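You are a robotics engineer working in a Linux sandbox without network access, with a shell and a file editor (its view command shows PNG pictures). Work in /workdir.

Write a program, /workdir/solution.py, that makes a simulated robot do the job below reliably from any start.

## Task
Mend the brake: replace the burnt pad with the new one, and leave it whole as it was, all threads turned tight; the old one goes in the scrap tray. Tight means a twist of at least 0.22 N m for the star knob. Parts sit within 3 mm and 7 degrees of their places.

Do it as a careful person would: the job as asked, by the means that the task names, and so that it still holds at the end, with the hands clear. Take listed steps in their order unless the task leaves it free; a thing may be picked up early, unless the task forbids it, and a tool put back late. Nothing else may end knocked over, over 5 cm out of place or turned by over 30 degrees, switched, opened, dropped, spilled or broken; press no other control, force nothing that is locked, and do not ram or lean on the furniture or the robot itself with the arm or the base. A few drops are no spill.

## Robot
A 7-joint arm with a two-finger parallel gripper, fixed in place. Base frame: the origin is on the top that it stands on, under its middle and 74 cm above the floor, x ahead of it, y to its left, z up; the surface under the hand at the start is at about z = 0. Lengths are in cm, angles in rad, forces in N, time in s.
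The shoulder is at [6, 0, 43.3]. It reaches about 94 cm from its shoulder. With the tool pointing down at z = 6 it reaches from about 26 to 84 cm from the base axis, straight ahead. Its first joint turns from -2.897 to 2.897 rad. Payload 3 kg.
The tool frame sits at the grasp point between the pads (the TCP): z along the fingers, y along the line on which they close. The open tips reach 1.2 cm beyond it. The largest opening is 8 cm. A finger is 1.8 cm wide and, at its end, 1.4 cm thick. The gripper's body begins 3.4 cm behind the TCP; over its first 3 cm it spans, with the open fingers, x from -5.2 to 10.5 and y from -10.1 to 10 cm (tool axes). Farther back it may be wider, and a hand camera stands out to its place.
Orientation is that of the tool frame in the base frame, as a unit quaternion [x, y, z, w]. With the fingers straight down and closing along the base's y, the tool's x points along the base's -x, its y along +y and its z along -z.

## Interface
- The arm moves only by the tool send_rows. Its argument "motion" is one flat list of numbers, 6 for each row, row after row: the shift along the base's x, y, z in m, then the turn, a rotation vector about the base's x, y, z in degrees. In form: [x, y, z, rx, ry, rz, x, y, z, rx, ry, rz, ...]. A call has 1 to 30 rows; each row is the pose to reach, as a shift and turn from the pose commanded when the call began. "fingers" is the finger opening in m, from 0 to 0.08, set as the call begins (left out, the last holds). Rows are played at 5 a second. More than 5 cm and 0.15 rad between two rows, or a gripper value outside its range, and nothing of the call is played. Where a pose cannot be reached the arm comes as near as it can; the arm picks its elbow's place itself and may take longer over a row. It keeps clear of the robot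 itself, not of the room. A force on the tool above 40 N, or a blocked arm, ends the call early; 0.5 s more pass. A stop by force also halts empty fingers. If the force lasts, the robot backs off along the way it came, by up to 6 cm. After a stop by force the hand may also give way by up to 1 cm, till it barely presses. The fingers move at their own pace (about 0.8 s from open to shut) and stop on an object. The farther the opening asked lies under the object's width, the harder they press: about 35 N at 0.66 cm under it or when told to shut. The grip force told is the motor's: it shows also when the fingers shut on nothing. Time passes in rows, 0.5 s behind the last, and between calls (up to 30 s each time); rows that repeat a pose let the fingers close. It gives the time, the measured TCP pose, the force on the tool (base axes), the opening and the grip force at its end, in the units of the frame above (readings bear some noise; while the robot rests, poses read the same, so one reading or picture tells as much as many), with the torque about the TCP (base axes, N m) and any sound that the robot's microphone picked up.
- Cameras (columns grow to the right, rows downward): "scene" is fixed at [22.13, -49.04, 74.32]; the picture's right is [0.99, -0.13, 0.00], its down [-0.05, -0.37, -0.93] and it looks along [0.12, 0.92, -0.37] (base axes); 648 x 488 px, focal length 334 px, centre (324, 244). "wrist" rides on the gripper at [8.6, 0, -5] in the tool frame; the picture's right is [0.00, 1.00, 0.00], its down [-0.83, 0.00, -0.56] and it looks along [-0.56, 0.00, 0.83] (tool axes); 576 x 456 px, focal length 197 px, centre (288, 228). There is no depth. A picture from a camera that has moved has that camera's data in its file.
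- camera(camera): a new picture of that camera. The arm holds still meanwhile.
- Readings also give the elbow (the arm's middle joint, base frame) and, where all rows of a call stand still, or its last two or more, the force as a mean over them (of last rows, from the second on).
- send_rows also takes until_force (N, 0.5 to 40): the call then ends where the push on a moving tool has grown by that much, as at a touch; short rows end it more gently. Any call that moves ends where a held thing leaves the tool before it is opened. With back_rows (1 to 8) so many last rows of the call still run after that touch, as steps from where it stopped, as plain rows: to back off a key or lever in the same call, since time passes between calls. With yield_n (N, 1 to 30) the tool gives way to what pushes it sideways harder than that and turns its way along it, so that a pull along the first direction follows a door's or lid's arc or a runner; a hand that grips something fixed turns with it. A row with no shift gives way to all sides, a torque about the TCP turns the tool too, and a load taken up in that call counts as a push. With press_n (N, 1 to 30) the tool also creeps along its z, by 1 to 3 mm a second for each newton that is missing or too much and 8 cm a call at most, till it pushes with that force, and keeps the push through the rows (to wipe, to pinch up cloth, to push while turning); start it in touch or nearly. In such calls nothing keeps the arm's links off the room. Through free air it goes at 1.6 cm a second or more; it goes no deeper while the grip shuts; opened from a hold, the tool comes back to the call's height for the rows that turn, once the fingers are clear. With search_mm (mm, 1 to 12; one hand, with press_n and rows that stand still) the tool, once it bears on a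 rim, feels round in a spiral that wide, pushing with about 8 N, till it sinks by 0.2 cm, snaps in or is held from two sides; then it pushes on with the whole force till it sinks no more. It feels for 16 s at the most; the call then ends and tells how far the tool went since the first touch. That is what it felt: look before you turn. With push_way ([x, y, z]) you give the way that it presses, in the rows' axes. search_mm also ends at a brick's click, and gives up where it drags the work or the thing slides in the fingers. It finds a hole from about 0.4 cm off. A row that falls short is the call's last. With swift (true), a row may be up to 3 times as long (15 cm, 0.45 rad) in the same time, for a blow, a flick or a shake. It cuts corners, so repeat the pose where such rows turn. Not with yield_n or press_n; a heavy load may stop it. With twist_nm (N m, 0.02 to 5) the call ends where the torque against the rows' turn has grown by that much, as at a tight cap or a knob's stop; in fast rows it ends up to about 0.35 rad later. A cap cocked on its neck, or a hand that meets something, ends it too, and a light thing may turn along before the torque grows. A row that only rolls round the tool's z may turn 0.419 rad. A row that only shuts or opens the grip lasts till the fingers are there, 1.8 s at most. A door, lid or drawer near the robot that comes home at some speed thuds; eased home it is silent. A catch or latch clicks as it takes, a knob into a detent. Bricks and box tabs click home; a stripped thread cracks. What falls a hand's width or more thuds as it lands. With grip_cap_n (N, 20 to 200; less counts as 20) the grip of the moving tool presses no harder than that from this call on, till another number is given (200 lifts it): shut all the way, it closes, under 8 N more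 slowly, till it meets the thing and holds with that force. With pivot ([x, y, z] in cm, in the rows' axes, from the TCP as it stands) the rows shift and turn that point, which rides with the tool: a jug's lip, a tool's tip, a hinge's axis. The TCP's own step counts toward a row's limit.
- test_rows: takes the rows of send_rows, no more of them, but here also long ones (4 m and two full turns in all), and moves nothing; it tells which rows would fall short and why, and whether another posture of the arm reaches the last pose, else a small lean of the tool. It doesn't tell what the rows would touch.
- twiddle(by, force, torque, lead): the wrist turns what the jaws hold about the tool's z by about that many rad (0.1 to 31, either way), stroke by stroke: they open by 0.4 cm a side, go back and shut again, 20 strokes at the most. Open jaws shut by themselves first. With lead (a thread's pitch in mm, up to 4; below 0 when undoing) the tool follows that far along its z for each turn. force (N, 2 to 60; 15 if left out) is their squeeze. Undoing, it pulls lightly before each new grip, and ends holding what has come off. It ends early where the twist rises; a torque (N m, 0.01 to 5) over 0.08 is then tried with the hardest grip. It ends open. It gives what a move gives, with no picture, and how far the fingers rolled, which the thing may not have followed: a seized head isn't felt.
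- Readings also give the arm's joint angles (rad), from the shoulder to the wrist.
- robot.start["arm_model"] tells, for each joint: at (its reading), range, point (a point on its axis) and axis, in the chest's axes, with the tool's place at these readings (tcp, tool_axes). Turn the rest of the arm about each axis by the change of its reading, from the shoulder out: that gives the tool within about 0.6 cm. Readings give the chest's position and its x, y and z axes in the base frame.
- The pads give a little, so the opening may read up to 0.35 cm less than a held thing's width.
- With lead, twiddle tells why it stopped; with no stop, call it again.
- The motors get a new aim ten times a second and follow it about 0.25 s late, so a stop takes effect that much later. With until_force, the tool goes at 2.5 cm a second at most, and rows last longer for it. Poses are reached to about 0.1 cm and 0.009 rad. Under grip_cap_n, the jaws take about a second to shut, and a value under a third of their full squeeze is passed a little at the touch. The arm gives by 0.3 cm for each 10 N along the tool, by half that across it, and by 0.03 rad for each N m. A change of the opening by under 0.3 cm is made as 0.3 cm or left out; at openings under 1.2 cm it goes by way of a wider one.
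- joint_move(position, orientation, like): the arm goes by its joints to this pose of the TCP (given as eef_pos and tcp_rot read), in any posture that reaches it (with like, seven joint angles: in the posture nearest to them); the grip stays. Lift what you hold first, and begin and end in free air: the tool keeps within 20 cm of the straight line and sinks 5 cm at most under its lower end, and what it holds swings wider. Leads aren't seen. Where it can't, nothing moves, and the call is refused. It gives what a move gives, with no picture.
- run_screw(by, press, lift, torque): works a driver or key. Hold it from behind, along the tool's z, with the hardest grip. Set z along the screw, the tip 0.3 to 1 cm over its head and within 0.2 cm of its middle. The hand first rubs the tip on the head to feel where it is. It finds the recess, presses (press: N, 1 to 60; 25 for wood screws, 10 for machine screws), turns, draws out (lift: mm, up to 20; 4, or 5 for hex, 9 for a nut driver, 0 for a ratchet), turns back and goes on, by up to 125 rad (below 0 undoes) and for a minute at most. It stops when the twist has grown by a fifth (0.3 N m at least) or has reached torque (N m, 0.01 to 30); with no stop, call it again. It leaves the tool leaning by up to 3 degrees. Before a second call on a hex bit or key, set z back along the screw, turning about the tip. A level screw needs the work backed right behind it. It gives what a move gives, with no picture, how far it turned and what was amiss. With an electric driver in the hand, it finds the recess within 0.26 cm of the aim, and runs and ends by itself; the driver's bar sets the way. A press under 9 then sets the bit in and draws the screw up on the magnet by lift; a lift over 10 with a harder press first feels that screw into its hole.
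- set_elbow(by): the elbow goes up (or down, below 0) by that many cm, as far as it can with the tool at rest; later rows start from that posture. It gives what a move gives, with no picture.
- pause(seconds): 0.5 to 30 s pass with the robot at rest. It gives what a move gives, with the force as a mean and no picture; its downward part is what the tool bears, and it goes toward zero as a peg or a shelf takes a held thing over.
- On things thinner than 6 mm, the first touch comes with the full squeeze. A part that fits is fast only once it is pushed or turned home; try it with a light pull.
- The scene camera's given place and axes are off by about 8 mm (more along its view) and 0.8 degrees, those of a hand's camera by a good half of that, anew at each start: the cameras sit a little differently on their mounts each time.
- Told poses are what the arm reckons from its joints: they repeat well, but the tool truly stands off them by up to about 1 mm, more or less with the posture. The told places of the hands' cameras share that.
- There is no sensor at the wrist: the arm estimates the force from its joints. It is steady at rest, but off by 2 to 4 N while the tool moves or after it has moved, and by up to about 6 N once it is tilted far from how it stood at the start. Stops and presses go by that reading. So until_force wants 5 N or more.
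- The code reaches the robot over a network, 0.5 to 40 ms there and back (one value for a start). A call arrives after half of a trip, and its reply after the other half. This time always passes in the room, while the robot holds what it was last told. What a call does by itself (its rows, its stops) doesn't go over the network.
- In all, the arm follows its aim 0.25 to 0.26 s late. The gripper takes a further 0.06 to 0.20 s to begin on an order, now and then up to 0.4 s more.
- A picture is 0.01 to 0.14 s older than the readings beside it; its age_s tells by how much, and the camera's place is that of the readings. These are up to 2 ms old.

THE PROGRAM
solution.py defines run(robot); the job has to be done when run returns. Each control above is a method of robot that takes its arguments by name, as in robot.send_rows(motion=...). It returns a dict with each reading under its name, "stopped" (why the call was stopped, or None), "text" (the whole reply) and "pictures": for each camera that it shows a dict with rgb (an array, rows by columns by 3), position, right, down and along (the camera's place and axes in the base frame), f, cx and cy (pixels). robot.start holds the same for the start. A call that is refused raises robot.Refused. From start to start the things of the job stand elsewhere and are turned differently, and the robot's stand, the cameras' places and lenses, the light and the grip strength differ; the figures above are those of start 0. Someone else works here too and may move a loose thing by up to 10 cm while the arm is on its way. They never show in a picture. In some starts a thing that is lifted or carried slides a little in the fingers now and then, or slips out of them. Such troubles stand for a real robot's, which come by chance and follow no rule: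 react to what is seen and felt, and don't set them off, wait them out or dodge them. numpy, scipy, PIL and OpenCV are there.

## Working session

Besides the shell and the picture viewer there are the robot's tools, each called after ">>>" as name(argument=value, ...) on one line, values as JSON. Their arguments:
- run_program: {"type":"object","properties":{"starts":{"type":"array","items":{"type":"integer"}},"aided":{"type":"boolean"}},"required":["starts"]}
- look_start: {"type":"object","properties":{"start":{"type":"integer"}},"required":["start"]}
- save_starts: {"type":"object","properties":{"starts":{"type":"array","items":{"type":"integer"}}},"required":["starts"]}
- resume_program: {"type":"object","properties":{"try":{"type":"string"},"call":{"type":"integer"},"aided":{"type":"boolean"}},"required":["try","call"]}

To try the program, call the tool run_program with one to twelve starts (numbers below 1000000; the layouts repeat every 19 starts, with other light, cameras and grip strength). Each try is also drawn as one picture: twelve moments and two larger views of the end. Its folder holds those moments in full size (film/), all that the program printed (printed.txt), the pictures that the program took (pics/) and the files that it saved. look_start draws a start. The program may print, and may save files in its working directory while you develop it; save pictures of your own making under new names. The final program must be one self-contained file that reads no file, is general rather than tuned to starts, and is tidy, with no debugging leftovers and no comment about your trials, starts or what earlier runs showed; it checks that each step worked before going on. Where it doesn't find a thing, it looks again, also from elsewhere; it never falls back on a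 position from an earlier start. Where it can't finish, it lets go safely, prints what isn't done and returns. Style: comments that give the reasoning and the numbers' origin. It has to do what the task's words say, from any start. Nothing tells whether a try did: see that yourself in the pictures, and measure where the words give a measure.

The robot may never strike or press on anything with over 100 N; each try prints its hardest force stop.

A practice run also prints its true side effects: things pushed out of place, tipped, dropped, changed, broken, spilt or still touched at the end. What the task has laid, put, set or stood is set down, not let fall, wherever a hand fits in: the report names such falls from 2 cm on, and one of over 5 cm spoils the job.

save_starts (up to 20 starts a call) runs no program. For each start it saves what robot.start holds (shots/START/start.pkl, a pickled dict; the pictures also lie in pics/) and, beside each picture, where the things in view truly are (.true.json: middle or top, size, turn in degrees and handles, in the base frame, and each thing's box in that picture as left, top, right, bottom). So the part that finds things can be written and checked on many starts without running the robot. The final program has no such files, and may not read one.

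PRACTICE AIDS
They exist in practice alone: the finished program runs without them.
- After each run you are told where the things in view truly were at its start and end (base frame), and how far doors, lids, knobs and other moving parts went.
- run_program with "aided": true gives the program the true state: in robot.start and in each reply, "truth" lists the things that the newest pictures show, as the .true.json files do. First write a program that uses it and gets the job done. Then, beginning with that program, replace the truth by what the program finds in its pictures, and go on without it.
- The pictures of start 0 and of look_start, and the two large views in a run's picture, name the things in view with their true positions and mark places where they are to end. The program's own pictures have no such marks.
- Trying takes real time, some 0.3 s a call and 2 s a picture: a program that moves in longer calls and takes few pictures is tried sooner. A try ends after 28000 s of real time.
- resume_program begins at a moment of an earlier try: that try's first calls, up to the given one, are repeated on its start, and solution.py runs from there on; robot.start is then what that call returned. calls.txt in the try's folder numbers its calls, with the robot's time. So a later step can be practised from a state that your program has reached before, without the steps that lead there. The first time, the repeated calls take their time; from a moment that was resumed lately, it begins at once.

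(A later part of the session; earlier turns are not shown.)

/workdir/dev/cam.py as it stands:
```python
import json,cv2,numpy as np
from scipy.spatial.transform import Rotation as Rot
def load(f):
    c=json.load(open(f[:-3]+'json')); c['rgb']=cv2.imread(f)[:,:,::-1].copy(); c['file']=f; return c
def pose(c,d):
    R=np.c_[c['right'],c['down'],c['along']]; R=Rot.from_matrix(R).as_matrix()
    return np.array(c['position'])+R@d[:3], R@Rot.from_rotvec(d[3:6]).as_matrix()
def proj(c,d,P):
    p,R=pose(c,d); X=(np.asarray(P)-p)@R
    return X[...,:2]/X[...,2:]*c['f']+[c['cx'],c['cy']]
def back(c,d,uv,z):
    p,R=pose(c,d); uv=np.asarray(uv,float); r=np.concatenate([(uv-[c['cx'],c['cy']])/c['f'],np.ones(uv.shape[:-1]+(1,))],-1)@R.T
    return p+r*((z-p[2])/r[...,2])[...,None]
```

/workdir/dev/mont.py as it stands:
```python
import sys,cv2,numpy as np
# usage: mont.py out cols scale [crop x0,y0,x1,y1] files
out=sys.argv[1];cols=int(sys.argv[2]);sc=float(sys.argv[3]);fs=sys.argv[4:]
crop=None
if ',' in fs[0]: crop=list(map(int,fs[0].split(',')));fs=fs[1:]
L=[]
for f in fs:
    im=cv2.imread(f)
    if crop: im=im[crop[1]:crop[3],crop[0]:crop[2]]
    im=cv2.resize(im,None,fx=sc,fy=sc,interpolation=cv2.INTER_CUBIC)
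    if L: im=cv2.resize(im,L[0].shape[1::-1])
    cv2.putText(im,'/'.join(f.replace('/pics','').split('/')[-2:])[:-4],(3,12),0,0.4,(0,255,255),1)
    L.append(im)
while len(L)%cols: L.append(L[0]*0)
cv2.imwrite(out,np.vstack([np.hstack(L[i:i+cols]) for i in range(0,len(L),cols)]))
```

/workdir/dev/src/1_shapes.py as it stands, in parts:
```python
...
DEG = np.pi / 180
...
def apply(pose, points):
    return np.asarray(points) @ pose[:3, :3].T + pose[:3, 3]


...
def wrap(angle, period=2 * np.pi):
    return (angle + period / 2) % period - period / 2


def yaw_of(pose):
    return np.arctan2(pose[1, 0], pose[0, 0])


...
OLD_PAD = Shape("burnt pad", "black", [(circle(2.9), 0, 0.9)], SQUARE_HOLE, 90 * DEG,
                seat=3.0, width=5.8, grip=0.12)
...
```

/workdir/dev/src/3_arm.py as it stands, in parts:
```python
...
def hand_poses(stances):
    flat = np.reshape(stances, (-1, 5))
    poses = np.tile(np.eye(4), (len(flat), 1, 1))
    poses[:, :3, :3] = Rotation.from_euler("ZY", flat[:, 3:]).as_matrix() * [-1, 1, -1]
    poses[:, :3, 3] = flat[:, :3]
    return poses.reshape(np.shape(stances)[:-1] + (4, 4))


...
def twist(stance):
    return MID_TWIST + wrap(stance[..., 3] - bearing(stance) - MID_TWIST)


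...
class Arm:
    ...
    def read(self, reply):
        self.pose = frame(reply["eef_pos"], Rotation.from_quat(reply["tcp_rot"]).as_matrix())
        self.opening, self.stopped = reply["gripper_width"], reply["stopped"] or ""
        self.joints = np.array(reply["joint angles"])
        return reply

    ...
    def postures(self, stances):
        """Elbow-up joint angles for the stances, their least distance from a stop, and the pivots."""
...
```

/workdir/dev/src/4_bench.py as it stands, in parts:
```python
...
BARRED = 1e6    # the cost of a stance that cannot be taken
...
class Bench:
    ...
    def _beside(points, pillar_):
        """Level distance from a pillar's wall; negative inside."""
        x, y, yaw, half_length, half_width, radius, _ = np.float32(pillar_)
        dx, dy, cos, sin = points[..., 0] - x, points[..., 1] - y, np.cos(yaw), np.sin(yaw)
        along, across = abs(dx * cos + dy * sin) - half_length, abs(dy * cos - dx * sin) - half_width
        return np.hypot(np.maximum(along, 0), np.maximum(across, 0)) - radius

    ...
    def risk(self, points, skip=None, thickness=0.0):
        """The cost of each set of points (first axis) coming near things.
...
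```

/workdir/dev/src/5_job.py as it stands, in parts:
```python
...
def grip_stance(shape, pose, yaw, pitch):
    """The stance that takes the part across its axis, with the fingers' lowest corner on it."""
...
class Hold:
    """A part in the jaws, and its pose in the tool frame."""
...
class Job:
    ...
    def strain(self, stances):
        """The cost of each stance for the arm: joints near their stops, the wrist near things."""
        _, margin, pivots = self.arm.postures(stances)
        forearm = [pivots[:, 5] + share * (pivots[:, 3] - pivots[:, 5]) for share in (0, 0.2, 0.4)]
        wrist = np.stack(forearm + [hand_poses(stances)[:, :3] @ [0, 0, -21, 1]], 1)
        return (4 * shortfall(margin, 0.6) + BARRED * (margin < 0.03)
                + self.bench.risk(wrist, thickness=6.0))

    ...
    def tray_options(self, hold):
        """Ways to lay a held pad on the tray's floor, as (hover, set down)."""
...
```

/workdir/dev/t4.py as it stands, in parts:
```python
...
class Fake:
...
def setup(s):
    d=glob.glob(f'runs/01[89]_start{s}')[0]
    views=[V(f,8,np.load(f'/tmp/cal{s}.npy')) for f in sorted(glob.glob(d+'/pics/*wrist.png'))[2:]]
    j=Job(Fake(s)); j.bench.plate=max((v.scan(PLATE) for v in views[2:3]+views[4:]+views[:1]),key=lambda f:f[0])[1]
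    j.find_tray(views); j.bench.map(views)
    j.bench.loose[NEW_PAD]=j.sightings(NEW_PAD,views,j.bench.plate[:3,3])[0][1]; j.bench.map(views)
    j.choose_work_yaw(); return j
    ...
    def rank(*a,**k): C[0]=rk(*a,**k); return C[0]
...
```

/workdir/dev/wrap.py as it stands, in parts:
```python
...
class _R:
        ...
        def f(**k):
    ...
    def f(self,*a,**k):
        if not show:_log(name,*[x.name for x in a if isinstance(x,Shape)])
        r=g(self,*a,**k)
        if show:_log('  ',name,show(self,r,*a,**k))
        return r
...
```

```bash
cd /workdir; cut -c1-220 runs/020_start7/log.txt | head -120; cat dev/t4.py; cat dev/t5.py
```

```text
survey
   #3 pic
   choose [48.62 19.75 40.4 ] tw-84 yaw-59 p30 cost 0.00 (best 0.00)
   #6 pic
   choose [46.52 24.3  32.03] tw-0 yaw31 p0 cost 0.00 (best 0.00)
   #10 pic
   choose [43.47 28.19 40.4 ] tw84 yaw121 p30 cost 0.00 (best 0.00)
   #14 pic
   choose [45.5  23.78 32.03] tw165 yaw-164 p0 cost 0.04 (best 0.04)
   #18 pic
   choose [45.97 26.52 32.42] tw57 yaw91 p45 cost 0.00 (best 0.00)
   #22 pic
   survey [ 0.28  0.12 -0.24 -0.27  0.14  0.14] plate [46.22 24.35  0.  ] y45.1 t0.0 tray [30.41  1.81  0.  ] y45.1 t0.0 ['[49.37 45.4   0.  ] y-20.0 t0.0']
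unscrew
   #23 send_rows t38 [45.92, 26.54, 32.43] F [1.0, -0.9, 1.1] w 6.8 0.0   
   choose [48.23 32.69 19.43] tw38 yaw76 p0 cost 0.00 (best 0.00)
   #26 pic
   refit_plate [46.26 24.32  0.  ] y44.9 t0.0 s0.84
   choose [46.18 24.34 17.43] tw45 yaw76 p0 cost 0.14 (best 0.14)
   #29 pic
   #31 send_rows t49 [46.29, 24.38, 13.26] F [0.7, -2.2, 1.9] w 6.8 0.0   
   #32 twiddle t117 [46.3, 24.31, 13.68] F [-0.5, -0.9, 0.7] w 7.14 0.0 -15.359  
   #33 twiddle t182 [46.28, 24.33, 13.99] F [0.6, -1.3, -0.2] w 7.14 0.1 -12.566  
   #34 twiddle t246 [46.26, 24.35, 14.33] F [0.1, -1.8, 1.6] w 7.11 0.1 -12.566  
   #35 twiddle t269 [46.27, 24.34, 14.46] F [1.4, -1.5, -0.4] w 4.71 30.3 -1.065 the force on the tool passed its limit at 40 N (the readings are from  
   #36 twiddle t317 [46.35, 24.29, 15.18] F [0.7, -1.7, -0.9] w 4.71 31.8 -4.887 it has come off its thread and is still held 
   #37 send_rows t319 [46.35, 24.29, 15.18] F [0.9, -1.8, -0.9] w 4.71 31.8   [-0.49  0.63  0.9   2.39 -1.02  0.57 -3.44]
   #39 pic
park
   #40 test row 5, 6, 7, 8, 9, 10, 11, 12, 13, 14 (row 5: joint 7 at its end (1 is at the shoulder); short by 0.1 cm and 0.07 rad; another posture of the arm reac
   #41 test row 5, 6, 7, 8, 9, 10, 11, 12, 13, 14 (row 5: joint 7 at its end (1 is at the shoulder); short by 0.1 cm and 0.052 rad; another posture of the arm rea
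   #42 test row 5, 6, 7, 8, 9, 10, 11, 12, 13, 14 (row 5: joint 7 at its end (1 is at the shoulder); short by 0.1 cm and 0.07 rad; another posture of the arm reac
   #43 test row 13, 14, 15, 16, 17, 18, 19, 20, 21, 22, 23, 24, 25, 26, 27, 28, 29, 30 (row 13: joint 2, 7 at its end (1 is at the shoulder); short by 2.1 cm and 
   #44 test row 13, 14, 15, 16, 17, 18, 19, 20, 21, 22, 23, 24, 25, 26, 27, 28, 29, 30 (row 13: joint 2, 7 at its end (1 is at the shoulder); short by 2.6 cm and 
   #45 test row 5, 6, 7, 8, 9, 10, 11, 12, 13, 14 (row 5: joint 7 at its end (1 is at the shoulder); short by 0.2 cm and 0.07 rad; another posture of the arm reac
   #46 test row 5, 6, 7, 8, 9, 10, 11, 12, 13, 14 (row 5: joint 7 at its end (1 is at the shoulder); short by 0.2 cm and 0.07 rad; another posture of the arm reac
   choose [38.6  36.06  1.99] tw-109 yaw-61 p0 cost 1.11 (best 0.72)
   #49 pic
   refit_hold star knob [38.65 36.03  6.95] y-79.3 t2.0 in-tool [-0.01  0.06  2.28] lp -1.8 s0.94 TRUE [38.5, 36.1, 6.9] y-139.0 t0
   #50 send_rows t330 [38.57, 36.07, 2.8] F [-0.1, -1.0, 0.7] w 4.71 31.9   
   #51 send_rows t332 [38.58, 36.09, 2.28] F [-0.7, -1.1, 1.1] w 4.71 32.1  stopped in row 8: the force on the tool changed by as much as was aske 
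   lower -0.03
   #52 send_rows t333 [38.58, 36.09, 2.28] F [-0.8, -0.8, 0.8] w 6.19 0.0   
   #54 pic
   confirm star knob [38.69 36.1   1.25] y-78.7 t0.0 s0.97 TRUE [38.6, 36.2, 1.3] y-139.0 t0
slide_off spring
   #55 test row 8, 9, 10, 11, 12, 13, 14, 15, 16, 17, 18, 19, 20, 21, 22, 23, 24, 25, 26, 27, 28, 29, 30 (row 8: joint 7 at its end (1 is at the shoulder); short 
   #56 test row 8, 9, 10, 11, 12, 13, 14, 15, 16, 17, 18, 19, 20, 21, 22, 23, 24, 25, 26, 27, 28, 29, 30 (row 8: joint 7 at its end (1 is at the shoulder); short 
   #57 test row 8, 9, 10, 11, 12, 13, 14, 15, 16, 17, 18, 19, 20, 21, 22, 23, 24, 25, 26, 27, 28, 29, 30 (row 8: joint 7 at its end (1 is at the shoulder); short 
   #58 test row 7, 8, 9, 10, 11, 12, 13, 14, 15, 16, 17, 18, 19, 20, 21, 22, 23, 24, 25, 26, 27 (row 7: joint 7 at its end (1 is at the shoulder); short by 0.3 cm
   #59 test row 7, 8, 9, 10, 11, 12, 13, 14, 15, 16, 17, 18, 19, 20, 21, 22, 23, 24 (row 7: joint 7 at its end (1 is at the shoulder); short by 0.4 cm and 0.122 r
   #60 test row 9, 10, 11, 12, 13, 14, 15, 16, 17, 18, 19, 20, 21, 22, 23, 24, 25, 26, 27, 28, 29, 30 (row 9: joint 7 at its end (1 is at the shoulder); short by 
   #61 test row 7, 8, 9, 10, 11, 12, 13, 14, 15, 16, 17, 18, 19, 20, 21, 22, 23 (row 7: joint 7 at its end (1 is at the shoulder); short by 0.4 cm and 0.105 rad; 
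   #62 test row 11, 12, 13, 14, 15, 16, 17, 18, 19, 20, 21, 22, 23, 24, 25, 26, 27, 28, 29, 30 (row 11: joint 2, 7 at its end (1 is at the shoulder); short by 0.6
   #63 test row 7, 8, 9, 10, 11, 12, 13, 14, 15, 16, 17, 18, 19, 20, 21, 22 (row 7: joint 7 at its end (1 is at the shoulder); short by 0.4 cm and 0.157 rad; anot
   #64 test row 21, 22, 23, 24, 25, 26, 27, 28, 29, 30 (row 21: joint 2, 7 at its end (1 is at the shoulder); short by 0.7 cm and 0.017 rad; another posture of th
   choose [46.19 24.04 10.27] tw-135 yaw-104 p48 cost 3.65 (best 0.00)
   #66 send_rows t338 [38.61, 36.1, 7.27] F [1.1, -1.7, -0.1] w 8.02 0.1   
   #68 pic
   refit_plate [46.34 24.28  0.  ] y45.3 t0.0 s0.98
   #69 send_rows t344 [46.18, 24.04, 16.03] F [-0.5, -1.9, 2.1] w 4.6 0.0   
   #71 send_rows t348 [46.27, 24.0, 10.33] F [-1.5, -1.3, 2.3] w 4.6 0.0   
   #72 send_rows t350 [46.25, 23.99, 10.33] F [-3.0, -1.9, 2.4] w 2.24 32.2   [-0.97  1.38  0.85  2.26 -2.15  0.07 -2.9 ]
park
   #74 test row 12, 13, 14, 15, 16, 17, 18, 19, 20, 21, 22, 23, 24, 25, 26, 27, 28, 29, 30 (row 12: joint 5, 6 at its end (1 is at the shoulder); short by 2.8 cm 
   #75 test row 12, 13, 14, 15, 16, 17, 18, 19, 20, 21, 22, 23, 24, 25, 26, 27, 28, 29, 30 (row 12: joint 5, 6 at its end (1 is at the shoulder); short by 1.1 cm 
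   #76 test row 13, 14, 15, 16, 17, 18, 19, 20, 21, 22, 23, 24, 25, 26, 27, 28, 29, 30 (row 13: joint 5, 6 at its end (1 is at the shoulder); short by 2.9 cm and 
   #77 test row 12, 13, 14, 15, 16, 17, 18, 19, 20, 21, 22, 23, 24, 25, 26, 27, 28, 29, 30 (row 12: joint 5, 6 at its end (1 is at the shoulder); short by 2.9 cm 
   #78 test row 12, 13, 14, 15, 16, 17, 18, 19, 20, 21, 22, 23, 24, 25, 26, 27, 28, 29, 30 (row 12: joint 5, 6 at its end (1 is at the shoulder); short by 0.9 cm 
   #79 test row 12, 13, 14, 15, 16, 17, 18, 19, 20, 21, 22, 23, 24, 25, 26, 27, 28, 29, 30 (row 12: joint 5, 6 at its end (1 is at the shoulder); short by 0.8 cm 
   #80 test row 12, 13, 14, 15, 16, 17, 18, 19, 20, 21, 22, 23, 24, 25, 26, 27, 28, 29, 30 (row 12: joint 5, 6 at its end (1 is at the shoulder); short by 2.7 cm 
   #81 test row 13, 14, 15, 16, 17, 18, 19, 20, 21, 22, 23, 24, 25, 26, 27, 28, 29, 30 (row 13: joint 5, 6 at its end (1 is at the shoulder); short by 1.8 cm and 
   #82 test row 12, 13, 14, 15, 16, 17, 18, 19, 20, 21, 22, 23, 24, 25, 26, 27, 28, 29, 30 (row 12: joint 5, 6 at its end (1 is at the shoulder); short by 1.1 cm 
   #83 test row 13, 14, 15, 16, 17, 18, 19, 20, 21, 22, 23, 24 (row 13: joint 5, 6 at its end (1 is at the shoulder); short by 1.9 cm and 0.017 rad; another postu
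   #84 test row 12, 13, 14, 15, 16, 17, 18, 19, 20, 21, 22, 23, 24, 25, 26, 27, 28, 29, 30 (row 12: joint 5, 6 at its end (1 is at the shoulder); short by 2.6 cm 
   #85 test row 12, 13, 14, 15, 16, 17, 18, 19, 20, 21, 22, 23, 24, 25, 26, 27, 28, 29, 30 (row 12: joint 5, 6 at its end (1 is at the shoulder); short by 1.9 cm 
   #86 test row 13, 14, 15, 16, 17, 18, 19, 20, 21, 22, 23, 24, 25, 26, 27, 28, 29, 30 (row 13: joint 5, 6 at its end (1 is at the shoulder); short by 3.6 cm and 
   #87 test row 12, 13, 14, 15, 16, 17, 18, 19, 20, 21, 22, 23, 24, 25, 26, 27, 28, 29, 30 (row 12: joint 5, 6 at its end (1 is at the shoulder); short by 2.1 cm 
   #88 test row 12, 13, 14, 15, 16, 17, 18, 19, 20, 21, 22, 23, 24, 25, 26, 27, 28, 29, 30 (row 12: joint 5, 6 at its end (1 is at the shoulder); short by 4.3 cm 
TROUBLE there is no clear stance within reach (last support 0.98)
recover
   #89 pause t357 [46.28, 23.95, 15.97] F [0.5, -1.9, -0.1] w 2.24 31.4   
park
   #91 test row 12, 13, 14, 15, 16, 17, 18, 19, 20, 21, 22, 23, 24, 25, 26, 27, 28, 29, 30 (row 12: joint 5, 6 at its end (1 is at the shoulder); short by 2.8 cm 
   #92 test row 12, 13, 14, 15, 16, 17, 18, 19, 20, 21, 22, 23, 24, 25, 26, 27, 28, 29, 30 (row 12: joint 5, 6 at its end (1 is at the shoulder); short by 1.0 cm 
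   #93 test row 13, 14, 15, 16, 17, 18, 19, 20, 21, 22, 23, 24, 25, 26, 27, 28, 29, 30 (row 13: joint 5, 6 at its end (1 is at the shoulder); short by 2.9 cm and 
   #94 test row 12, 13, 14, 15, 16, 17, 18, 19, 20, 21, 22, 23, 24, 25, 26, 27, 28, 29, 30 (row 12: joint 5, 6 at its end (1 is at the shoulder); short by 2.8 cm 
   #95 test row 13, 14, 15, 16, 17, 18, 19, 20, 21, 22, 23, 24, 25, 26, 27, 28, 29, 30 (row 13: joint 5, 6 at its end (1 is at the shoulder); short by 4.7 cm and 
   #96 test row 13, 14, 15, 16, 17, 18, 19, 20, 21, 22, 23, 24, 25, 26, 27, 28, 29, 30 (row 13: joint 5, 6 at its end (1 is at the shoulder); short by 3.5 cm and 
   #97 test row 12, 13, 14, 15, 16, 17, 18, 19, 20, 21, 22, 23, 24, 25, 26, 27, 28, 29, 30 (row 12: joint 5, 6 at its end (1 is at the shoulder); short by 2.6 cm 
   #98 test row 13, 14, 15, 16, 17, 18, 19, 20, 21, 22, 23, 24, 25, 26, 27, 28, 29, 30 (row 13: joint 5, 6 at its end (1 is at the shoulder); short by 1.8 cm and 
   #99 test row 12, 13, 14, 15, 16, 17, 18, 19, 20, 21, 22, 23, 24, 25, 26, 27, 28, 29, 30 (row 12: joint 5, 6 at its end (1 is at the shoulder); short by 1.1 cm 
   #100 test row 14, 15, 16, 17, 18, 19, 20, 21, 22, 23, 24, 25 (row 14: joint 5, 6 at its end (1 is at the shoulder); short by 4.7 cm and 0.0 rad; another posture
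   #101 test row 12, 13, 14, 15, 16, 17, 18, 19, 20, 21, 22, 23, 24, 25, 26, 27, 28, 29, 30 (row 12: joint 5, 6 at its end (1 is at the shoulder); short by 1.0 cm 
   #102 test row 13, 14, 15, 16, 17, 18, 19, 20, 21, 22, 23, 24, 25, 26, 27, 28, 29, 30 (row 13: joint 5, 6 at its end (1 is at the shoulder); short by 4.6 cm and 
   #103 test row 13, 14, 15, 16, 17, 18, 19, 20, 21, 22, 23, 24, 25, 26, 27, 28, 29, 30 (row 13: joint 5, 6 at its end (1 is at the shoulder); short by 1.0 cm and 
   #104 test row 13, 14, 15, 16, 17, 18, 19, 20, 21, 22, 23, 24, 25, 26, 27, 28, 29, 30 (row 13: joint 5, 6 at its end (1 is at the shoulder); short by 2.2 cm and 
   #105 test row 12, 13, 14, 15, 16, 17, 18, 19, 20, 21, 22, 23, 24, 25, 26, 27, 28, 29, 30 (row 12: joint 5, 6 at its end (1 is at the shoulder); short by 4.3 cm 
TROUBLE there is no clear stance within reach (last support 0.98)
recover
   #106 pause t362 [46.28, 23.98, 16.05] F [0.2, -1.7, 0.0] w 2.24 31.9   
park
   #107 test row 12, 13, 14, 15, 16, 17, 18, 19, 20, 21, 22, 23, 24, 25, 26, 27, 28, 29, 30 (row 12: joint 5, 6 at its end (1 is at the shoulder); short by 2.7 cm 
   #108 test row 12, 13, 14, 15, 16, 17, 18, 19, 20, 21, 22, 23, 24, 25, 26, 27, 28, 29, 30 (row 12: joint 5, 6 at its end (1 is at the shoulder); short by 1.0 cm 
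   #109 test row 13, 14, 15, 16, 17, 18, 19, 20, 21, 22, 23, 24, 25, 26, 27, 28, 29, 30 (row 13: joint 5, 6 at its end (1 is at the shoulder); short by 2.9 cm and 
   #110 test row 12, 13, 14, 15, 16, 17, 18, 19, 20, 21, 22, 23, 24, 25, 26, 27, 28, 29, 30 (row 12: joint 5, 6 at its end (1 is at the shoulder); short by 2.8 cm 
   #111 test row 13, 14, 15, 16, 17, 18, 19, 20, 21, 22, 23, 24, 25, 26, 27, 28, 29, 30 (row 13: joint 5, 6 at its end (1 is at the shoulder); short by 4.7 cm and 
   #112 test row 13, 14, 15, 16, 17, 18, 19, 20, 21, 22, 23, 24, 25, 26, 27, 28, 29, 30 (row 13: joint 5, 6 at its end (1 is at the shoulder); short by 3.5 cm and 
   #113 test row 12, 13, 14, 15, 16, 17, 18, 19, 20, 21, 22, 23, 24, 25, 26, 27, 28, 29, 30 (row 12: joint 5, 6 at its end (1 is at the shoulder); short by 2.6 cm 
   #114 test row 13, 14, 15, 16, 17, 18, 19, 20, 21, 22, 23, 24, 25, 26, 27, 28, 29, 30 (row 13: joint 5, 6 at its end (1 is at the shoulder); short by 1.8 cm and 
   #115 test row 12, 13, 14, 15, 16, 17, 18, 19, 20, 21, 22, 23, 24, 25, 26, 27, 28, 29, 30 (row 12: joint 5, 6 at its end (1 is at the shoulder); short by 1.1 cm 
   #116 test row 14, 15, 16, 17, 18, 19, 20, 21, 22, 23, 24, 25 (row 14: joint 5, 6 at its end (1 is at the shoulder); short by 4.7 cm and 0.0 rad; another posture
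   #117 test row 12, 13, 14, 15, 16, 17, 18, 19, 20, 21, 22, 23, 24, 25, 26, 27, 28, 29, 30 (row 12: joint 5, 6 at its end (1 is at the shoulder); short by 1.0 cm 
   #118 test row 13, 14, 15, 16, 17, 18, 19, 20, 21, 22, 23, 24, 25, 26, 27, 28, 29, 30 (row 13: joint 5, 6 at its end (1 is at the shoulder); short by 4.6 cm and 
   #119 test row 13, 14, 15, 16, 17, 18, 19, 20, 21, 22, 23, 24, 25, 26, 27, 28, 29, 30 (row 13: joint 5, 6 at its end (1 is at the shoulder); short by 1.0 cm and 
   #120 test row 13, 14, 15, 16, 17, 18, 19, 20, 21, 22, 23, 24, 25, 26, 27, 28, 29, 30 (row 13: joint 5, 6 at its end (1 is at the shoulder); short by 2.1 cm and 
   #121 test row 12, 13, 14, 15, 16, 17, 18, 19, 20, 21, 22, 23, 24, 25, 26, 27, 28, 29, 30 (row 12: joint 5, 6 at its end (1 is at the shoulder); short by 4.3 cm 
TROUBLE there is no clear stance within reach (last support 0.98)
recover
   #122 pause t367 [46.28, 23.99, 16.05] F [0.2, -1.6, 0.0] w 2.24 32.3   
exec(open('/workdir/dev/t.py').read())
class Fake:
    def __init__(s,n): s.start=pickle.load(open(f'/workdir/shots/{n}/start.pkl','rb'))
    def test_rows(s,**k): return {}
def st(s): return '(%.0f,%.0f) r%.0f tw%.0f p%.0f'%(s[0],s[1],gap(s,SHOULDER),twist(s)/DEG,s[4]/DEG)
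def setup(s):
    d=glob.glob(f'runs/01[89]_start{s}')[0]
    views=[V(f,8,np.load(f'/tmp/cal{s}.npy')) for f in sorted(glob.glob(d+'/pics/*wrist.png'))[2:]]
    j=Job(Fake(s)); j.bench.plate=max((v.scan(PLATE) for v in views[2:3]+views[4:]+views[:1]),key=lambda f:f[0])[1]
    j.find_tray(views); j.bench.map(views)
    j.bench.loose[NEW_PAD]=j.sightings(NEW_PAD,views,j.bench.plate[:3,3])[0][1]; j.bench.map(views)
    j.choose_work_yaw(); return j
if __name__=='__main__':
  L=[]
  for s in range(19):
    t0=time.time(); j=setup(s); out=[]
    rk=j.rank; C=[0]
    def rank(*a,**k): C[0]=rk(*a,**k); return C[0]
    j.rank=rank; j.choose_work_yaw()
    out.append('W tw%.0f c%.1f'%(twist(np.r_[j.bench.plate[:3,3],j.work_yaw,0])/DEG,C[0].min()))
    im=np.dstack([np.uint8(np.clip(j.bench.room*5+60,0,255))*(j.bench.room>0)]*3).copy()
    for sh in (KNOB,SPRING,RING,HUB,OLD_PAD):
        g=grip_stance(sh,j.bench.seat(sh),j.work_yaw,0 if sh is KNOB else SLANT)
        j.hold=Hold(sh,np.linalg.inv(hand_poses(g))@j.bench.seat(sh)); j.bench.stack.remove(sh); j.arm.pose=hand_poses(at_height(g,18)); j.arm.opening=sh.width
        p=j.parking(); j.bench.loose[sh]=hand_poses(p)@j.hold.pose; out.append(st(p)+' c%.1f'%C[0].min()); j.hold=None
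        cv2.line(im,tuple(np.int32(p[:2]+130)),tuple(np.int32(p[:2]+130+8*heading(p[3])[:2])),(255,0,0),1)
    o,dl=j.grip_options(NEW_PAD,[SLANT]); c=rk(o,dl,7.8,NEW_PAD); out.append('\n     pad '+st(o[c.argmin()][1])+' c%.1f'%c.min())
    for pitch in (-20,-10,0,10,20,30):
        h=Hold(OLD_PAD,np.linalg.inv(hand_poses(grip_stance(OLD_PAD,np.eye(4),0,pitch*DEG)))); o=j.tray_options([h]); c=rk(o,0.,6.5,hold=h)
        out.append('p%d tw%.0f c%.1f'%(pitch,twist(o[c.argmin()][1])/DEG,min(c.min(),99)))
    print(s,' | '.join(out),'%.0fs'%(time.time()-t0),flush=True)
    x,y=np.meshgrid(*[np.arange(-130,131.)]*2)
    for p in j.bench.pillars(): im[j.bench._beside(np.dstack([x,y]),p)<.3]=(0,0,255)
    im=cv2.resize(im[::-1][30:210,105:245],None,fx=2.5,fy=2.5,interpolation=cv2.INTER_NEAREST); cv2.putText(im,str(s),(5,20),0,.7,(0,255,255),2); L.append(im)
  grid(L,5,'/tmp/m.png')
__name__='x'; exec(open('/workdir/dev/t4.py').read())
for s in (3,11,12,14,15,17):
    t0=time.time(); j=setup(s); out=['W tw%.0f'%(twist(np.r_[j.bench.plate[:3,3],j.work_yaw,0])/DEG)]
    j.bench.stack=[]
    for pitch in (-20,0,20,30,36,41,48):
        h=Hold(OLD_PAD,np.linalg.inv(hand_poses(grip_stance(OLD_PAD,np.eye(4),0,pitch*DEG)))); o=j.tray_options(h); c=j.rank(o,0.,6.5,hold=h)
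        out.append('p%d tw%.0f c%.1f'%(pitch,twist(o[c.argmin()][1])/DEG,min(c.min(),99)))
    print(s,' | '.join(out),'%.0fs'%(time.time()-t0),flush=True)
```

```bash
cd /workdir; cat dev/t.py; python3 - <<'E'
import pickle
s=pickle.load(open('shots/7/start.pkl','rb'))
print(s['arm_model']['range'], s['arm_model']['at']); print(s.keys())
E
cat runs/020_start7/calls.txt | sed -n 28,40p | cut -c1-250
```

```text
import sys,glob,json,pickle,time,os
sys.path.insert(0,'/workdir/dev')
exec(''.join(open(f).read() for f in sorted(glob.glob('/workdir/dev/src/*.py'))))
from cam import load
np.set_printoptions(precision=2,suppress=True,linewidth=160)
_s=pickle.load(open('/workdir/shots/0/start.pkl','rb'))
MOUNT=np.linalg.inv(frame(_s['eef_pos'],Rotation.from_quat(_s['tcp_rot']).as_matrix()))@camera_pose(_s['pictures']['wrist'])
def V(f,opening=8,err=np.zeros(6)):
    c=load(f); v=View(c,camera_pose(c)@np.linalg.inv(MOUNT),opening,err); v.hand=camera_pose(c)@np.linalg.inv(MOUNT); v.file=f; return v
def truth(s):
    T={}
    for n in ('wrist','scene'):
        for t in json.load(open(f'/workdir/shots/{s}/pics/000_{n}.true.json'))['things']:
            if 'centre' in t:T[t['name']]=t
    return T
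def draw(v,items,scale=2,crop=None):
    im=v.rgb[:,:,::-1].astype('u1').copy(); im=(255*(im/255.)**0.7).astype('u1')
    e=cv2.morphologyEx(np.uint8(v.clear),cv2.MORPH_GRADIENT,np.ones((2,2)))>0; im[e]=(255,0,255)
    im=cv2.resize(im,None,fx=scale,fy=scale,interpolation=cv2.INTER_CUBIC)
    for sh,po in items:
        P,n=v._outline(sh,po)
        for u in v.project(apply(po,P)): cv2.circle(im,tuple(np.int32(((u+.5)*scale-.5)*16)),14,(0,255,0),-1,shift=4)
    if crop: im=im[int(crop[1]*scale):int(crop[3]*scale),int(crop[0]*scale):int(crop[2]*scale)]
    return np.ascontiguousarray(im)
def grid(L,cols,out):
    while len(L)%cols: L.append(L[0]*0)
    cv2.imwrite(out,np.vstack([np.hstack(L[i:i+cols]) for i in range(0,len(L),cols)]))
[[-2.86234, 2.86234], [-1.72788, 1.72788], [-2.86234, 2.86234], [0.10472, 3.03687], [-2.86234, 2.86234], [-0.57596, 3.12414], [-3.64774, 2.07694]] [0.00925, -0.24749, 0.00087, 2.64278, -0.00017, 0.7484, 0.01012]
dict_keys(['stopped', 'text', 'time', 'eef_pos', 'tcp_rot', 'contact_force', 'wrist_torque', 'gripper_width', 'gripper_force', 'joint angles', 'elbow', 'chest position', 'chest axes', 'pictures', 'arm_model'])
28 44.2 s send_rows
29 44.2 s camera
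30 46.5 s send_rows
31 48.8 s send_rows
32 116.8 s twiddle
33 181.6 s twiddle
34 245.6 s twiddle
35 268.7 s twiddle
36 317.2 s twiddle
37 318.9 s send_rows
38 321.1 s send_rows
39 321.1 s camera
40 322.0 s test_rows
```

```bash
cd /workdir; ls runs/018_start3/pics runs/020_start7; python3 dev/mont.py /tmp/m.png 2 1.3 shots/3/pics/000_scene.png $(ls runs/018_start3/pics/*wrist.png | sed -n '3p;4p;7p'); python3 - <<'E'
import json
for s in (3,12,15,11,17):
    for t in json.load(open(f'/workdir/shots/{s}/pics/000_scene.true.json'))['things']:
        if t['name'] in('scrap tray','star knob'): print(s,t)
E
```

```text
runs/018_start3/pics:
000_scene.json
000_scene.png
000_wrist.json
000_wrist.png
002_wrist.json
002_wrist.png
004_wrist.json
004_wrist.png
007_wrist.json
007_wrist.png
009_wrist.json
009_wrist.png
012_wrist.json
012_wrist.png
014_wrist.json
014_wrist.png

runs/020_start7:
calls.txt
film
film.png
log.txt
pics
printed.txt
solution.py
3 {'name': 'star knob', 'centre': [10.5, 50.0, 12.6], 'size': [4.8, 4.8, 2.5], 'yaw': -90.0, 'tilt': 0, 'foot_top_z': [11.4, 13.9], 'box': [396, 283, 410, 294]}
3 {'name': 'scrap tray', 'top': [15.0, 23.0, 0.3], 'size': [12.8, 9.8], 'yaw': 90.0}
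3 {'name': 'scrap tray', 'centre': [15.0, 23.0, 1.5], 'size': [14.0, 11.0, 3.0], 'yaw': -90.0, 'tilt': 0, 'foot_top_z': [0.0, 3.0], 'box': [360, 344, 406, 393]}
12 {'name': 'star knob', 'centre': [10.5, 50.0, 12.6], 'size': [4.8, 4.8, 2.5], 'yaw': -90.0, 'tilt': 0, 'foot_top_z': [11.4, 13.9], 'box': [279, 313, 290, 321]}
12 {'name': 'scrap tray', 'top': [15.0, 23.0, 0.3], 'size': [12.8, 9.8], 'yaw': 90.0}
15 {'name': 'star knob', 'centre': [10.5, 55.0, 12.6], 'size': [4.8, 4.8, 2.5], 'yaw': -90.0, 'tilt': 0, 'foot_top_z': [11.4, 13.9], 'box': [229, 238, 242, 247]}
15 {'name': 'scrap tray', 'top': [15.0, 28.0, 0.3], 'size': [12.8, 9.8], 'yaw': 90.0}
11 {'name': 'star knob', 'centre': [45.0, -10.5, 12.6], 'size': [4.8, 4.8, 2.5], 'yaw': -180.0, 'tilt': 0, 'foot_top_z': [11.4, 13.9], 'box': [194, 317, 215, 334]}
11 {'name': 'scrap tray', 'top': [18.0, -15.0, 0.3], 'size': [12.8, 9.8], 'yaw': 0.0}
17 {'name': 'star knob', 'centre': [39.2, 24.4, 12.6], 'size': [4.8, 4.8, 2.5], 'yaw': -135.0, 'tilt': 0, 'foot_top_z': [11.4, 13.9], 'box': [180, 240, 197, 252]}
17 {'name': 'scrap tray', 'top': [23.3, 2.1, 0.3], 'size': [12.8, 9.8], 'yaw': 45.0}
```

View /tmp/m.png

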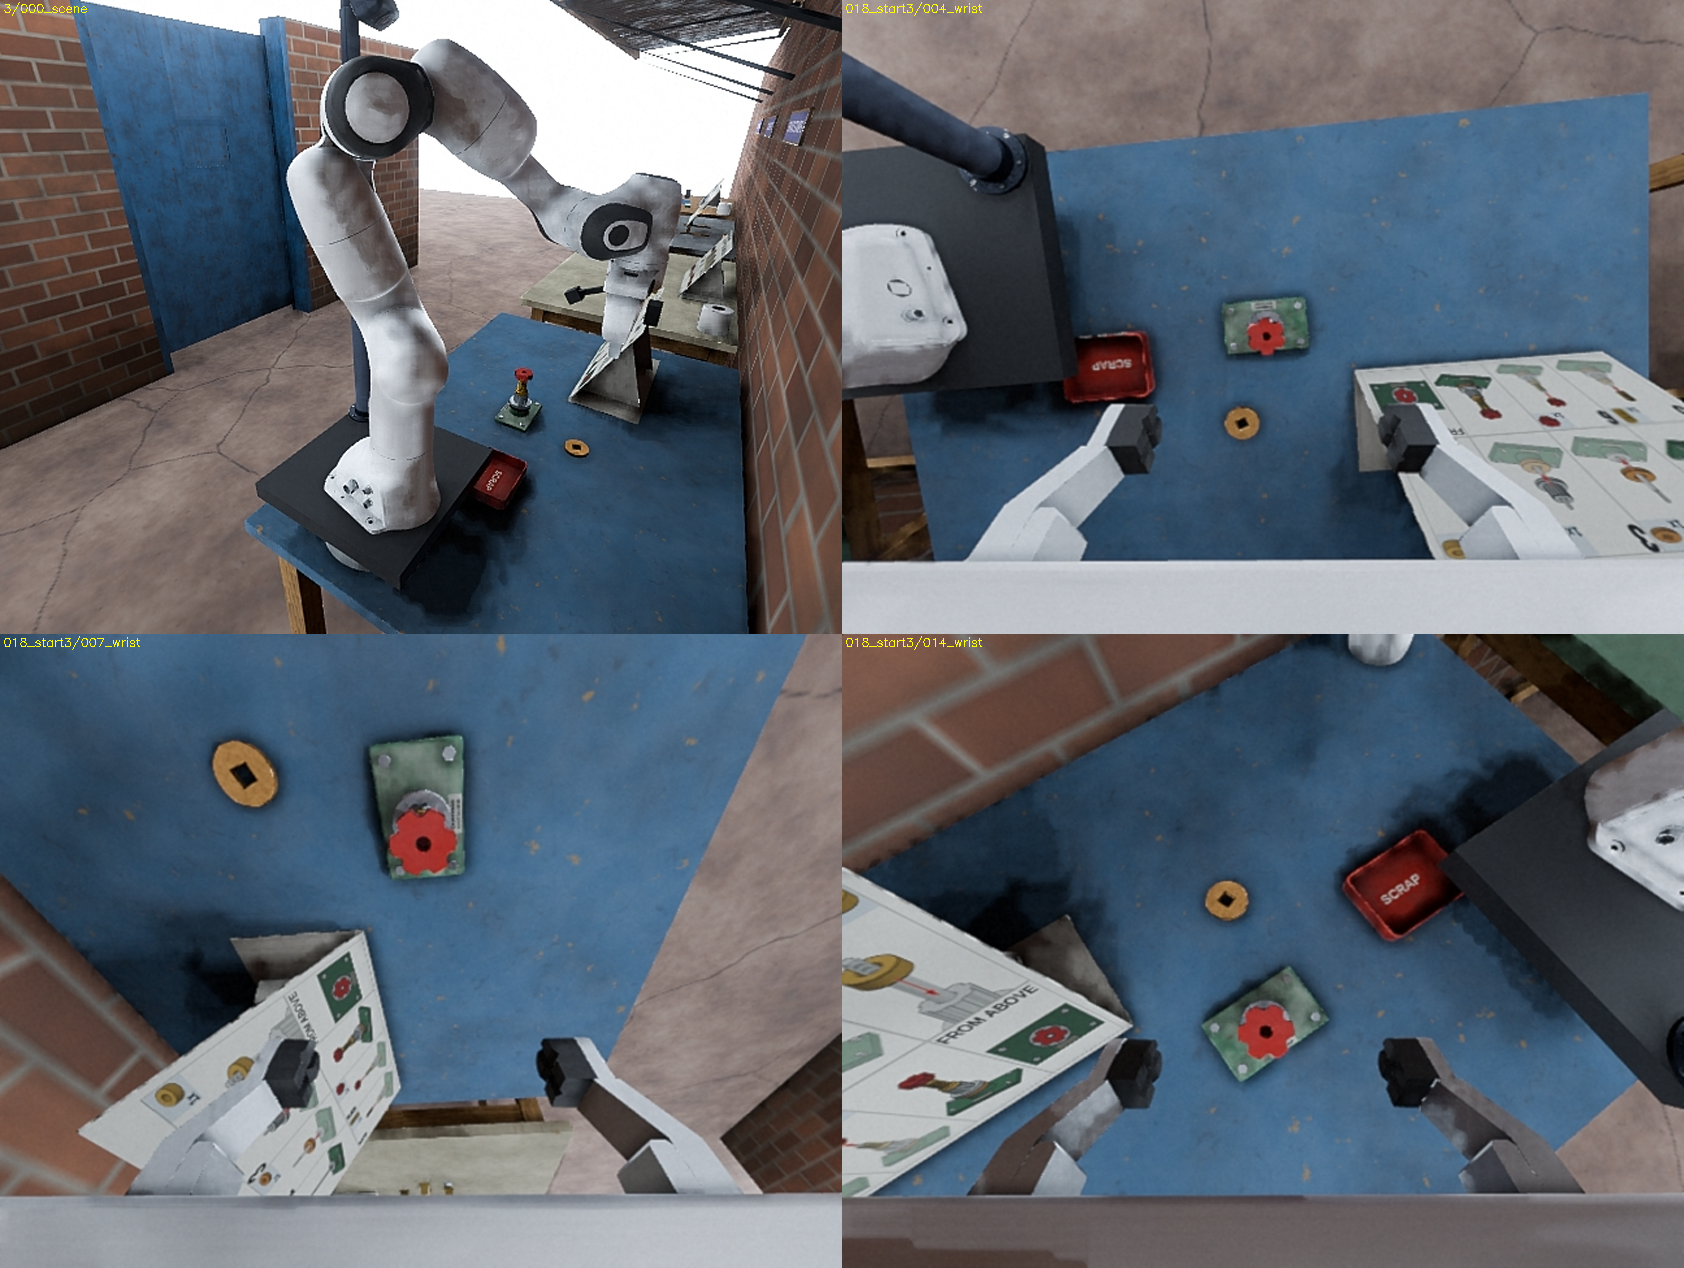

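```bash
cd /workdir; cat > dev/t6.py <<'E'
__name__='x'; exec(open('/workdir/dev/t4.py').read())
for s in (3,11,14,15,17,7):
    t0=time.time(); j=setup(s); j.bench.stack=[]
    for fall in (0,0.5,1.0,1.5):
      out=[]
      for pitch in (-20,0,20,30,40,48):
        h=Hold(OLD_PAD,np.linalg.inv(hand_poses(grip_stance(OLD_PAD,np.eye(4),0,pitch*DEG)))); o=j.tray_options(h); o[:,:,2]+=fall; c=j.rank(o,0.,6.5,hold=h)
        b=o[c.argmin()][1]
        out.append('p%d tw%.0f y%.0f(%.1f,%.1f) c%.1f'%(pitch,twist(b)/DEG,wrap(b[3])/DEG,b[0],b[1],c.min()) if c.min()<99 else 'p%d -'%pitch)
      print(s,fall,' | '.join(out),'%.0fs'%(time.time()-t0),flush=True)
E
python3 dev/t6.py
```

```text
3 0 p-20 - | p0 - | p20 - | p30 - | p40 - | p48 - 8s
3 0.5 p-20 - | p0 - | p20 - | p30 - | p40 - | p48 - 13s
3 1.0 p-20 - | p0 - | p20 - | p30 tw-21 y49(14.8,25.1) c7.8 | p40 - | p48 - 17s
3 1.5 p-20 - | p0 - | p20 tw-21 y49(14.8,25.1) c8.4 | p30 tw-21 y49(14.8,25.1) c7.5 | p40 tw-21 y49(14.9,25.3) c7.0 | p48 tw-11 y59(15.0,25.4) c7.3 22s
11 0 p-20 tw163 y109(17.9,-16.2) c6.7 | p0 - | p20 tw-39 y-91(18.0,-15.4) c5.2 | p30 tw-38 y-91(18.0,-15.5) c5.6 | p40 tw-27 y-81(18.0,-16.4) c5.9 | p48 tw-36 y-91(18.0,-16.7) c5.6 7s
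11 0.5 p-20 tw180 y129(18.7,-15.5) c6.1 | p0 - | p20 tw-39 y-91(18.0,-15.4) c5.2 | p30 tw-38 y-91(18.0,-15.5) c4.8 | p40 tw-27 y-81(18.0,-16.4) c4.1 | p48 tw-36 y-91(18.0,-16.7) c5.4 12s
11 1.0 p-20 tw180 y129(18.7,-15.5) c5.6 | p0 - | p20 tw-40 y-91(18.8,-15.4) c4.8 | p30 tw-30 y-81(18.8,-15.5) c4.0 | p40 tw-30 y-81(18.8,-15.7) c3.6 | p48 tw-27 y-81(18.0,-16.7) c3.2 16s
11 1.5 p-20 tw180 y129(18.7,-15.5) c5.4 | p0 - | p20 tw-39 y-91(18.0,-15.4) c4.6 | p30 tw-30 y-81(18.8,-15.5) c3.8 | p40 tw-20 y-71(18.8,-15.7) c2.7 | p48 tw-30 y-81(18.8,-15.9) c2.5 21s
14 0 p-20 tw56 y71(82.1,20.2) c2.3 | p0 tw57 y71(81.3,18.5) c5.8 | p20 tw-124 y-109(82.1,20.2) c2.4 | p30 tw-123 y-109(82.1,19.4) c3.1 | p40 tw-123 y-109(82.0,19.2) c4.4 | p48 - 7s
14 0.5 p-20 tw56 y71(82.1,20.2) c1.7 | p0 tw46 y61(80.4,20.0) c3.3 | p20 tw-124 y-109(82.1,20.2) c1.8 | p30 tw-123 y-109(82.1,19.4) c2.0 | p40 tw-123 y-109(82.0,19.2) c2.9 | p48 - 11s
14 1.0 p-20 tw56 y71(82.1,20.2) c1.2 | p0 tw46 y61(80.4,20.0) c2.9 | p20 tw-124 y-109(82.1,20.2) c1.4 | p30 tw-134 y-119(82.1,20.2) c1.6 | p40 tw-123 y-109(82.0,19.2) c2.2 | p48 tw-123 y-109(82.0,19.0) c2.8 15s
14 1.5 p-20 tw56 y71(82.1,20.2) c0.9 | p0 tw46 y61(80.4,20.0) c2.6 | p20 tw-124 y-109(82.1,20.2) c1.0 | p30 tw-124 y-109(82.1,20.2) c1.0 | p40 tw-123 y-109(82.0,19.2) c1.4 | p48 tw-123 y-109(82.0,19.0) c2.1 19s
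15 0 p-20 tw139 y-149(15.0,27.9) c3.0 | p0 tw139 y-149(15.1,28.0) c4.1 | p20 tw-50 y21(15.7,27.9) c3.2 | p30 tw-50 y21(15.8,27.9) c3.1 | p40 tw-50 y21(15.9,28.0) c4.0 | p48 tw-68 y1(16.9,28.0) c5.2 7s
15 0.5 p-20 tw139 y-149(15.0,27.9) c2.5 | p0 tw138 y-149(15.1,28.8) c3.9 | p20 tw-52 y21(14.9,28.7) c2.7 | p30 tw-50 y21(15.8,27.9) c2.2 | p40 tw-50 y21(15.9,28.0) c2.6 | p48 tw-68 y1(16.9,28.0) c5.0 10s
15 1.0 p-20 tw128 y-159(14.9,28.7) c2.2 | p0 tw138 y-149(15.1,28.8) c3.3 | p20 tw-52 y21(14.9,28.7) c2.0 | p30 tw-41 y31(15.0,27.9) c1.9 | p40 tw-50 y21(15.9,28.0) c2.0 | p48 tw-49 y21(16.2,28.1) c2.2 14s
15 1.5 p-20 tw140 y-149(15.7,27.9) c1.9 | p0 tw138 y-149(15.1,28.8) c3.3 | p20 tw-50 y21(15.7,27.9) c2.0 | p30 tw-40 y31(15.8,27.9) c1.3 | p40 tw-50 y21(15.9,28.0) c1.3 | p48 tw-60 y11(16.2,28.8) c1.6 18s
17 0 p-20 tw118 y125(24.4,2.3) c6.0 | p0 - | p20 tw-51 y-45(23.8,1.7) c5.2 | p30 tw-31 y-25(23.8,1.6) c5.1 | p40 tw-30 y-25(23.9,1.5) c5.5 | p48 tw-48 y-45(24.6,0.8) c5.9 7s
17 0.5 p-20 tw126 y135(23.8,2.8) c5.5 | p0 - | p20 tw-52 y-45(24.3,2.2) c5.0 | p30 tw-41 y-35(23.8,1.6) c4.2 | p40 tw-30 y-25(23.9,1.5) c4.2 | p48 tw-48 y-45(24.6,0.8) c5.7 11s
17 1.0 p-20 tw128 y135(24.3,2.2) c4.7 | p0 - | p20 tw-52 y-45(24.3,2.2) c4.4 | p30 tw-41 y-35(23.8,1.6) c4.0 | p40 tw-40 y-35(23.9,1.5) c3.5 | p48 tw-30 y-25(24.1,1.4) c3.4 16s
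17 1.5 p-20 tw128 y135(24.3,2.2) c4.8 | p0 - | p20 tw-44 y-35(23.8,2.7) c4.5 | p30 tw-42 y-35(23.3,2.1) c3.7 | p40 tw-40 y-35(23.9,1.5) c3.0 | p48 tw-40 y-35(24.1,1.4) c2.7 21s
7 0 p-20 tw111 y116(30.3,2.1) c3.3 | p0 tw-79 y-74(31.4,2.0) c5.9 | p20 tw-69 y-64(30.3,2.1) c3.1 | p30 tw-28 y-24(30.8,1.4) c3.6 | p40 tw-27 y-24(30.9,1.4) c4.2 | p48 tw-46 y-44(31.6,0.7) c4.9 7s
7 0.5 p-20 tw111 y116(30.3,2.1) c2.9 | p0 tw-89 y-84(31.4,2.0) c5.7 | p20 tw-69 y-64(30.3,2.1) c2.8 | p30 tw-28 y-24(30.8,1.4) c2.7 | p40 tw-27 y-24(30.9,1.4) c2.8 | p48 tw-46 y-44(31.6,0.7) c4.7 11s
7 1.0 p-20 tw111 y116(30.3,2.1) c2.7 | p0 tw-91 y-84(31.4,3.1) c5.5 | p20 tw-69 y-64(30.3,2.1) c2.6 | p30 tw-28 y-24(30.8,1.4) c2.4 | p40 tw-37 y-34(30.9,1.3) c2.1 | p48 tw-27 y-24(31.1,1.3) c2.4 16s
7 1.5 p-20 tw111 y116(30.3,2.1) c2.5 | p0 tw-101 y-94(31.4,3.1) c5.7 | p20 tw-69 y-64(30.3,2.1) c2.4 | p30 tw-29 y-24(30.2,2.0) c2.0 | p40 tw-37 y-34(30.9,1.3) c1.5 | p48 tw-37 y-34(31.1,1.2) c1.5 20s
```

```bash
cd /workdir; cat > dev/t7.py <<'E'
__name__='x'; exec(open('/workdir/dev/t4.py').read())
s=3
j=setup(s); j.bench.stack=[]
print(j.bench.tray[:3,3],yaw_of(j.bench.tray)/DEG)
def dist(st,pts,p):
    P=apply(hand_poses(st),pts); d=np.hypot(np.maximum(j.bench._beside(P,p),0),np.maximum(P[:,2]-p[6],0)); return d.min(),pts[d.argmin()]
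for fall in (0,0.7,1.4):
  for pitch in (-30,-20,0,20,30,40,48):
    h=Hold(OLD_PAD,np.linalg.inv(hand_poses(grip_stance(OLD_PAD,np.eye(4),0,pitch*DEG)))); o=j.tray_options(h); o[:,:,2]+=fall
    r=j.risk(o[:,1],6.5,hold=h); r2=j.risk(o[:,0],6.5,hold=h); ok=np.where(r+r2<BARRED)[0]
    if not len(ok): print(fall,pitch,'no hand',(r<BARRED).sum()); continue
    q,m,pv=j.arm.postures(o[ok,1]); sn=j.strain(o[ok,1])
    print(fall,pitch,len(ok),[('%.0f'%(wrap(o[k,1,3])/DEG),'%.1f'%r[k],'%.2f'%m[i],'%.1f'%min(sn[i],99)) for i,k in sorted(enumerate(ok),key=lambda a:-m[a[0]])[:3]], sorted(set(np.int32(np.round(wrap(o[ok,1,3])/DEG)))))
E
python3 dev/t7.py | sed 's/np.int32//g'
```

```text
[14.87 22.8   0.  ] 89.41234426259678
0 -30 no hand 0
0 -20 no hand 0
0 0 no hand 0
0 20 no hand 0
0 30 no hand 0
0 40 no hand 0
0 48 no hand 0
0.7 -30 no hand 0
0.7 -20 no hand 0
0.7 0 no hand 0
0.7 20 no hand 0
0.7 30 no hand 0
0.7 40 no hand 0
0.7 48 no hand 0
1.4 -30 1 [('-131', '5.3', '0.40', '0.5')] [(-131)]
1.4 -20 no hand 0
1.4 0 no hand 0
1.4 20 no hand 0
1.4 30 1 [('49', '5.1', '0.40', '0.4')] [(49)]
1.4 40 1 [('49', '5.4', '0.52', '0.1')] [(49)]
1.4 48 1 [('59', '6.2', '0.64', '0.0')] [(59)]
```

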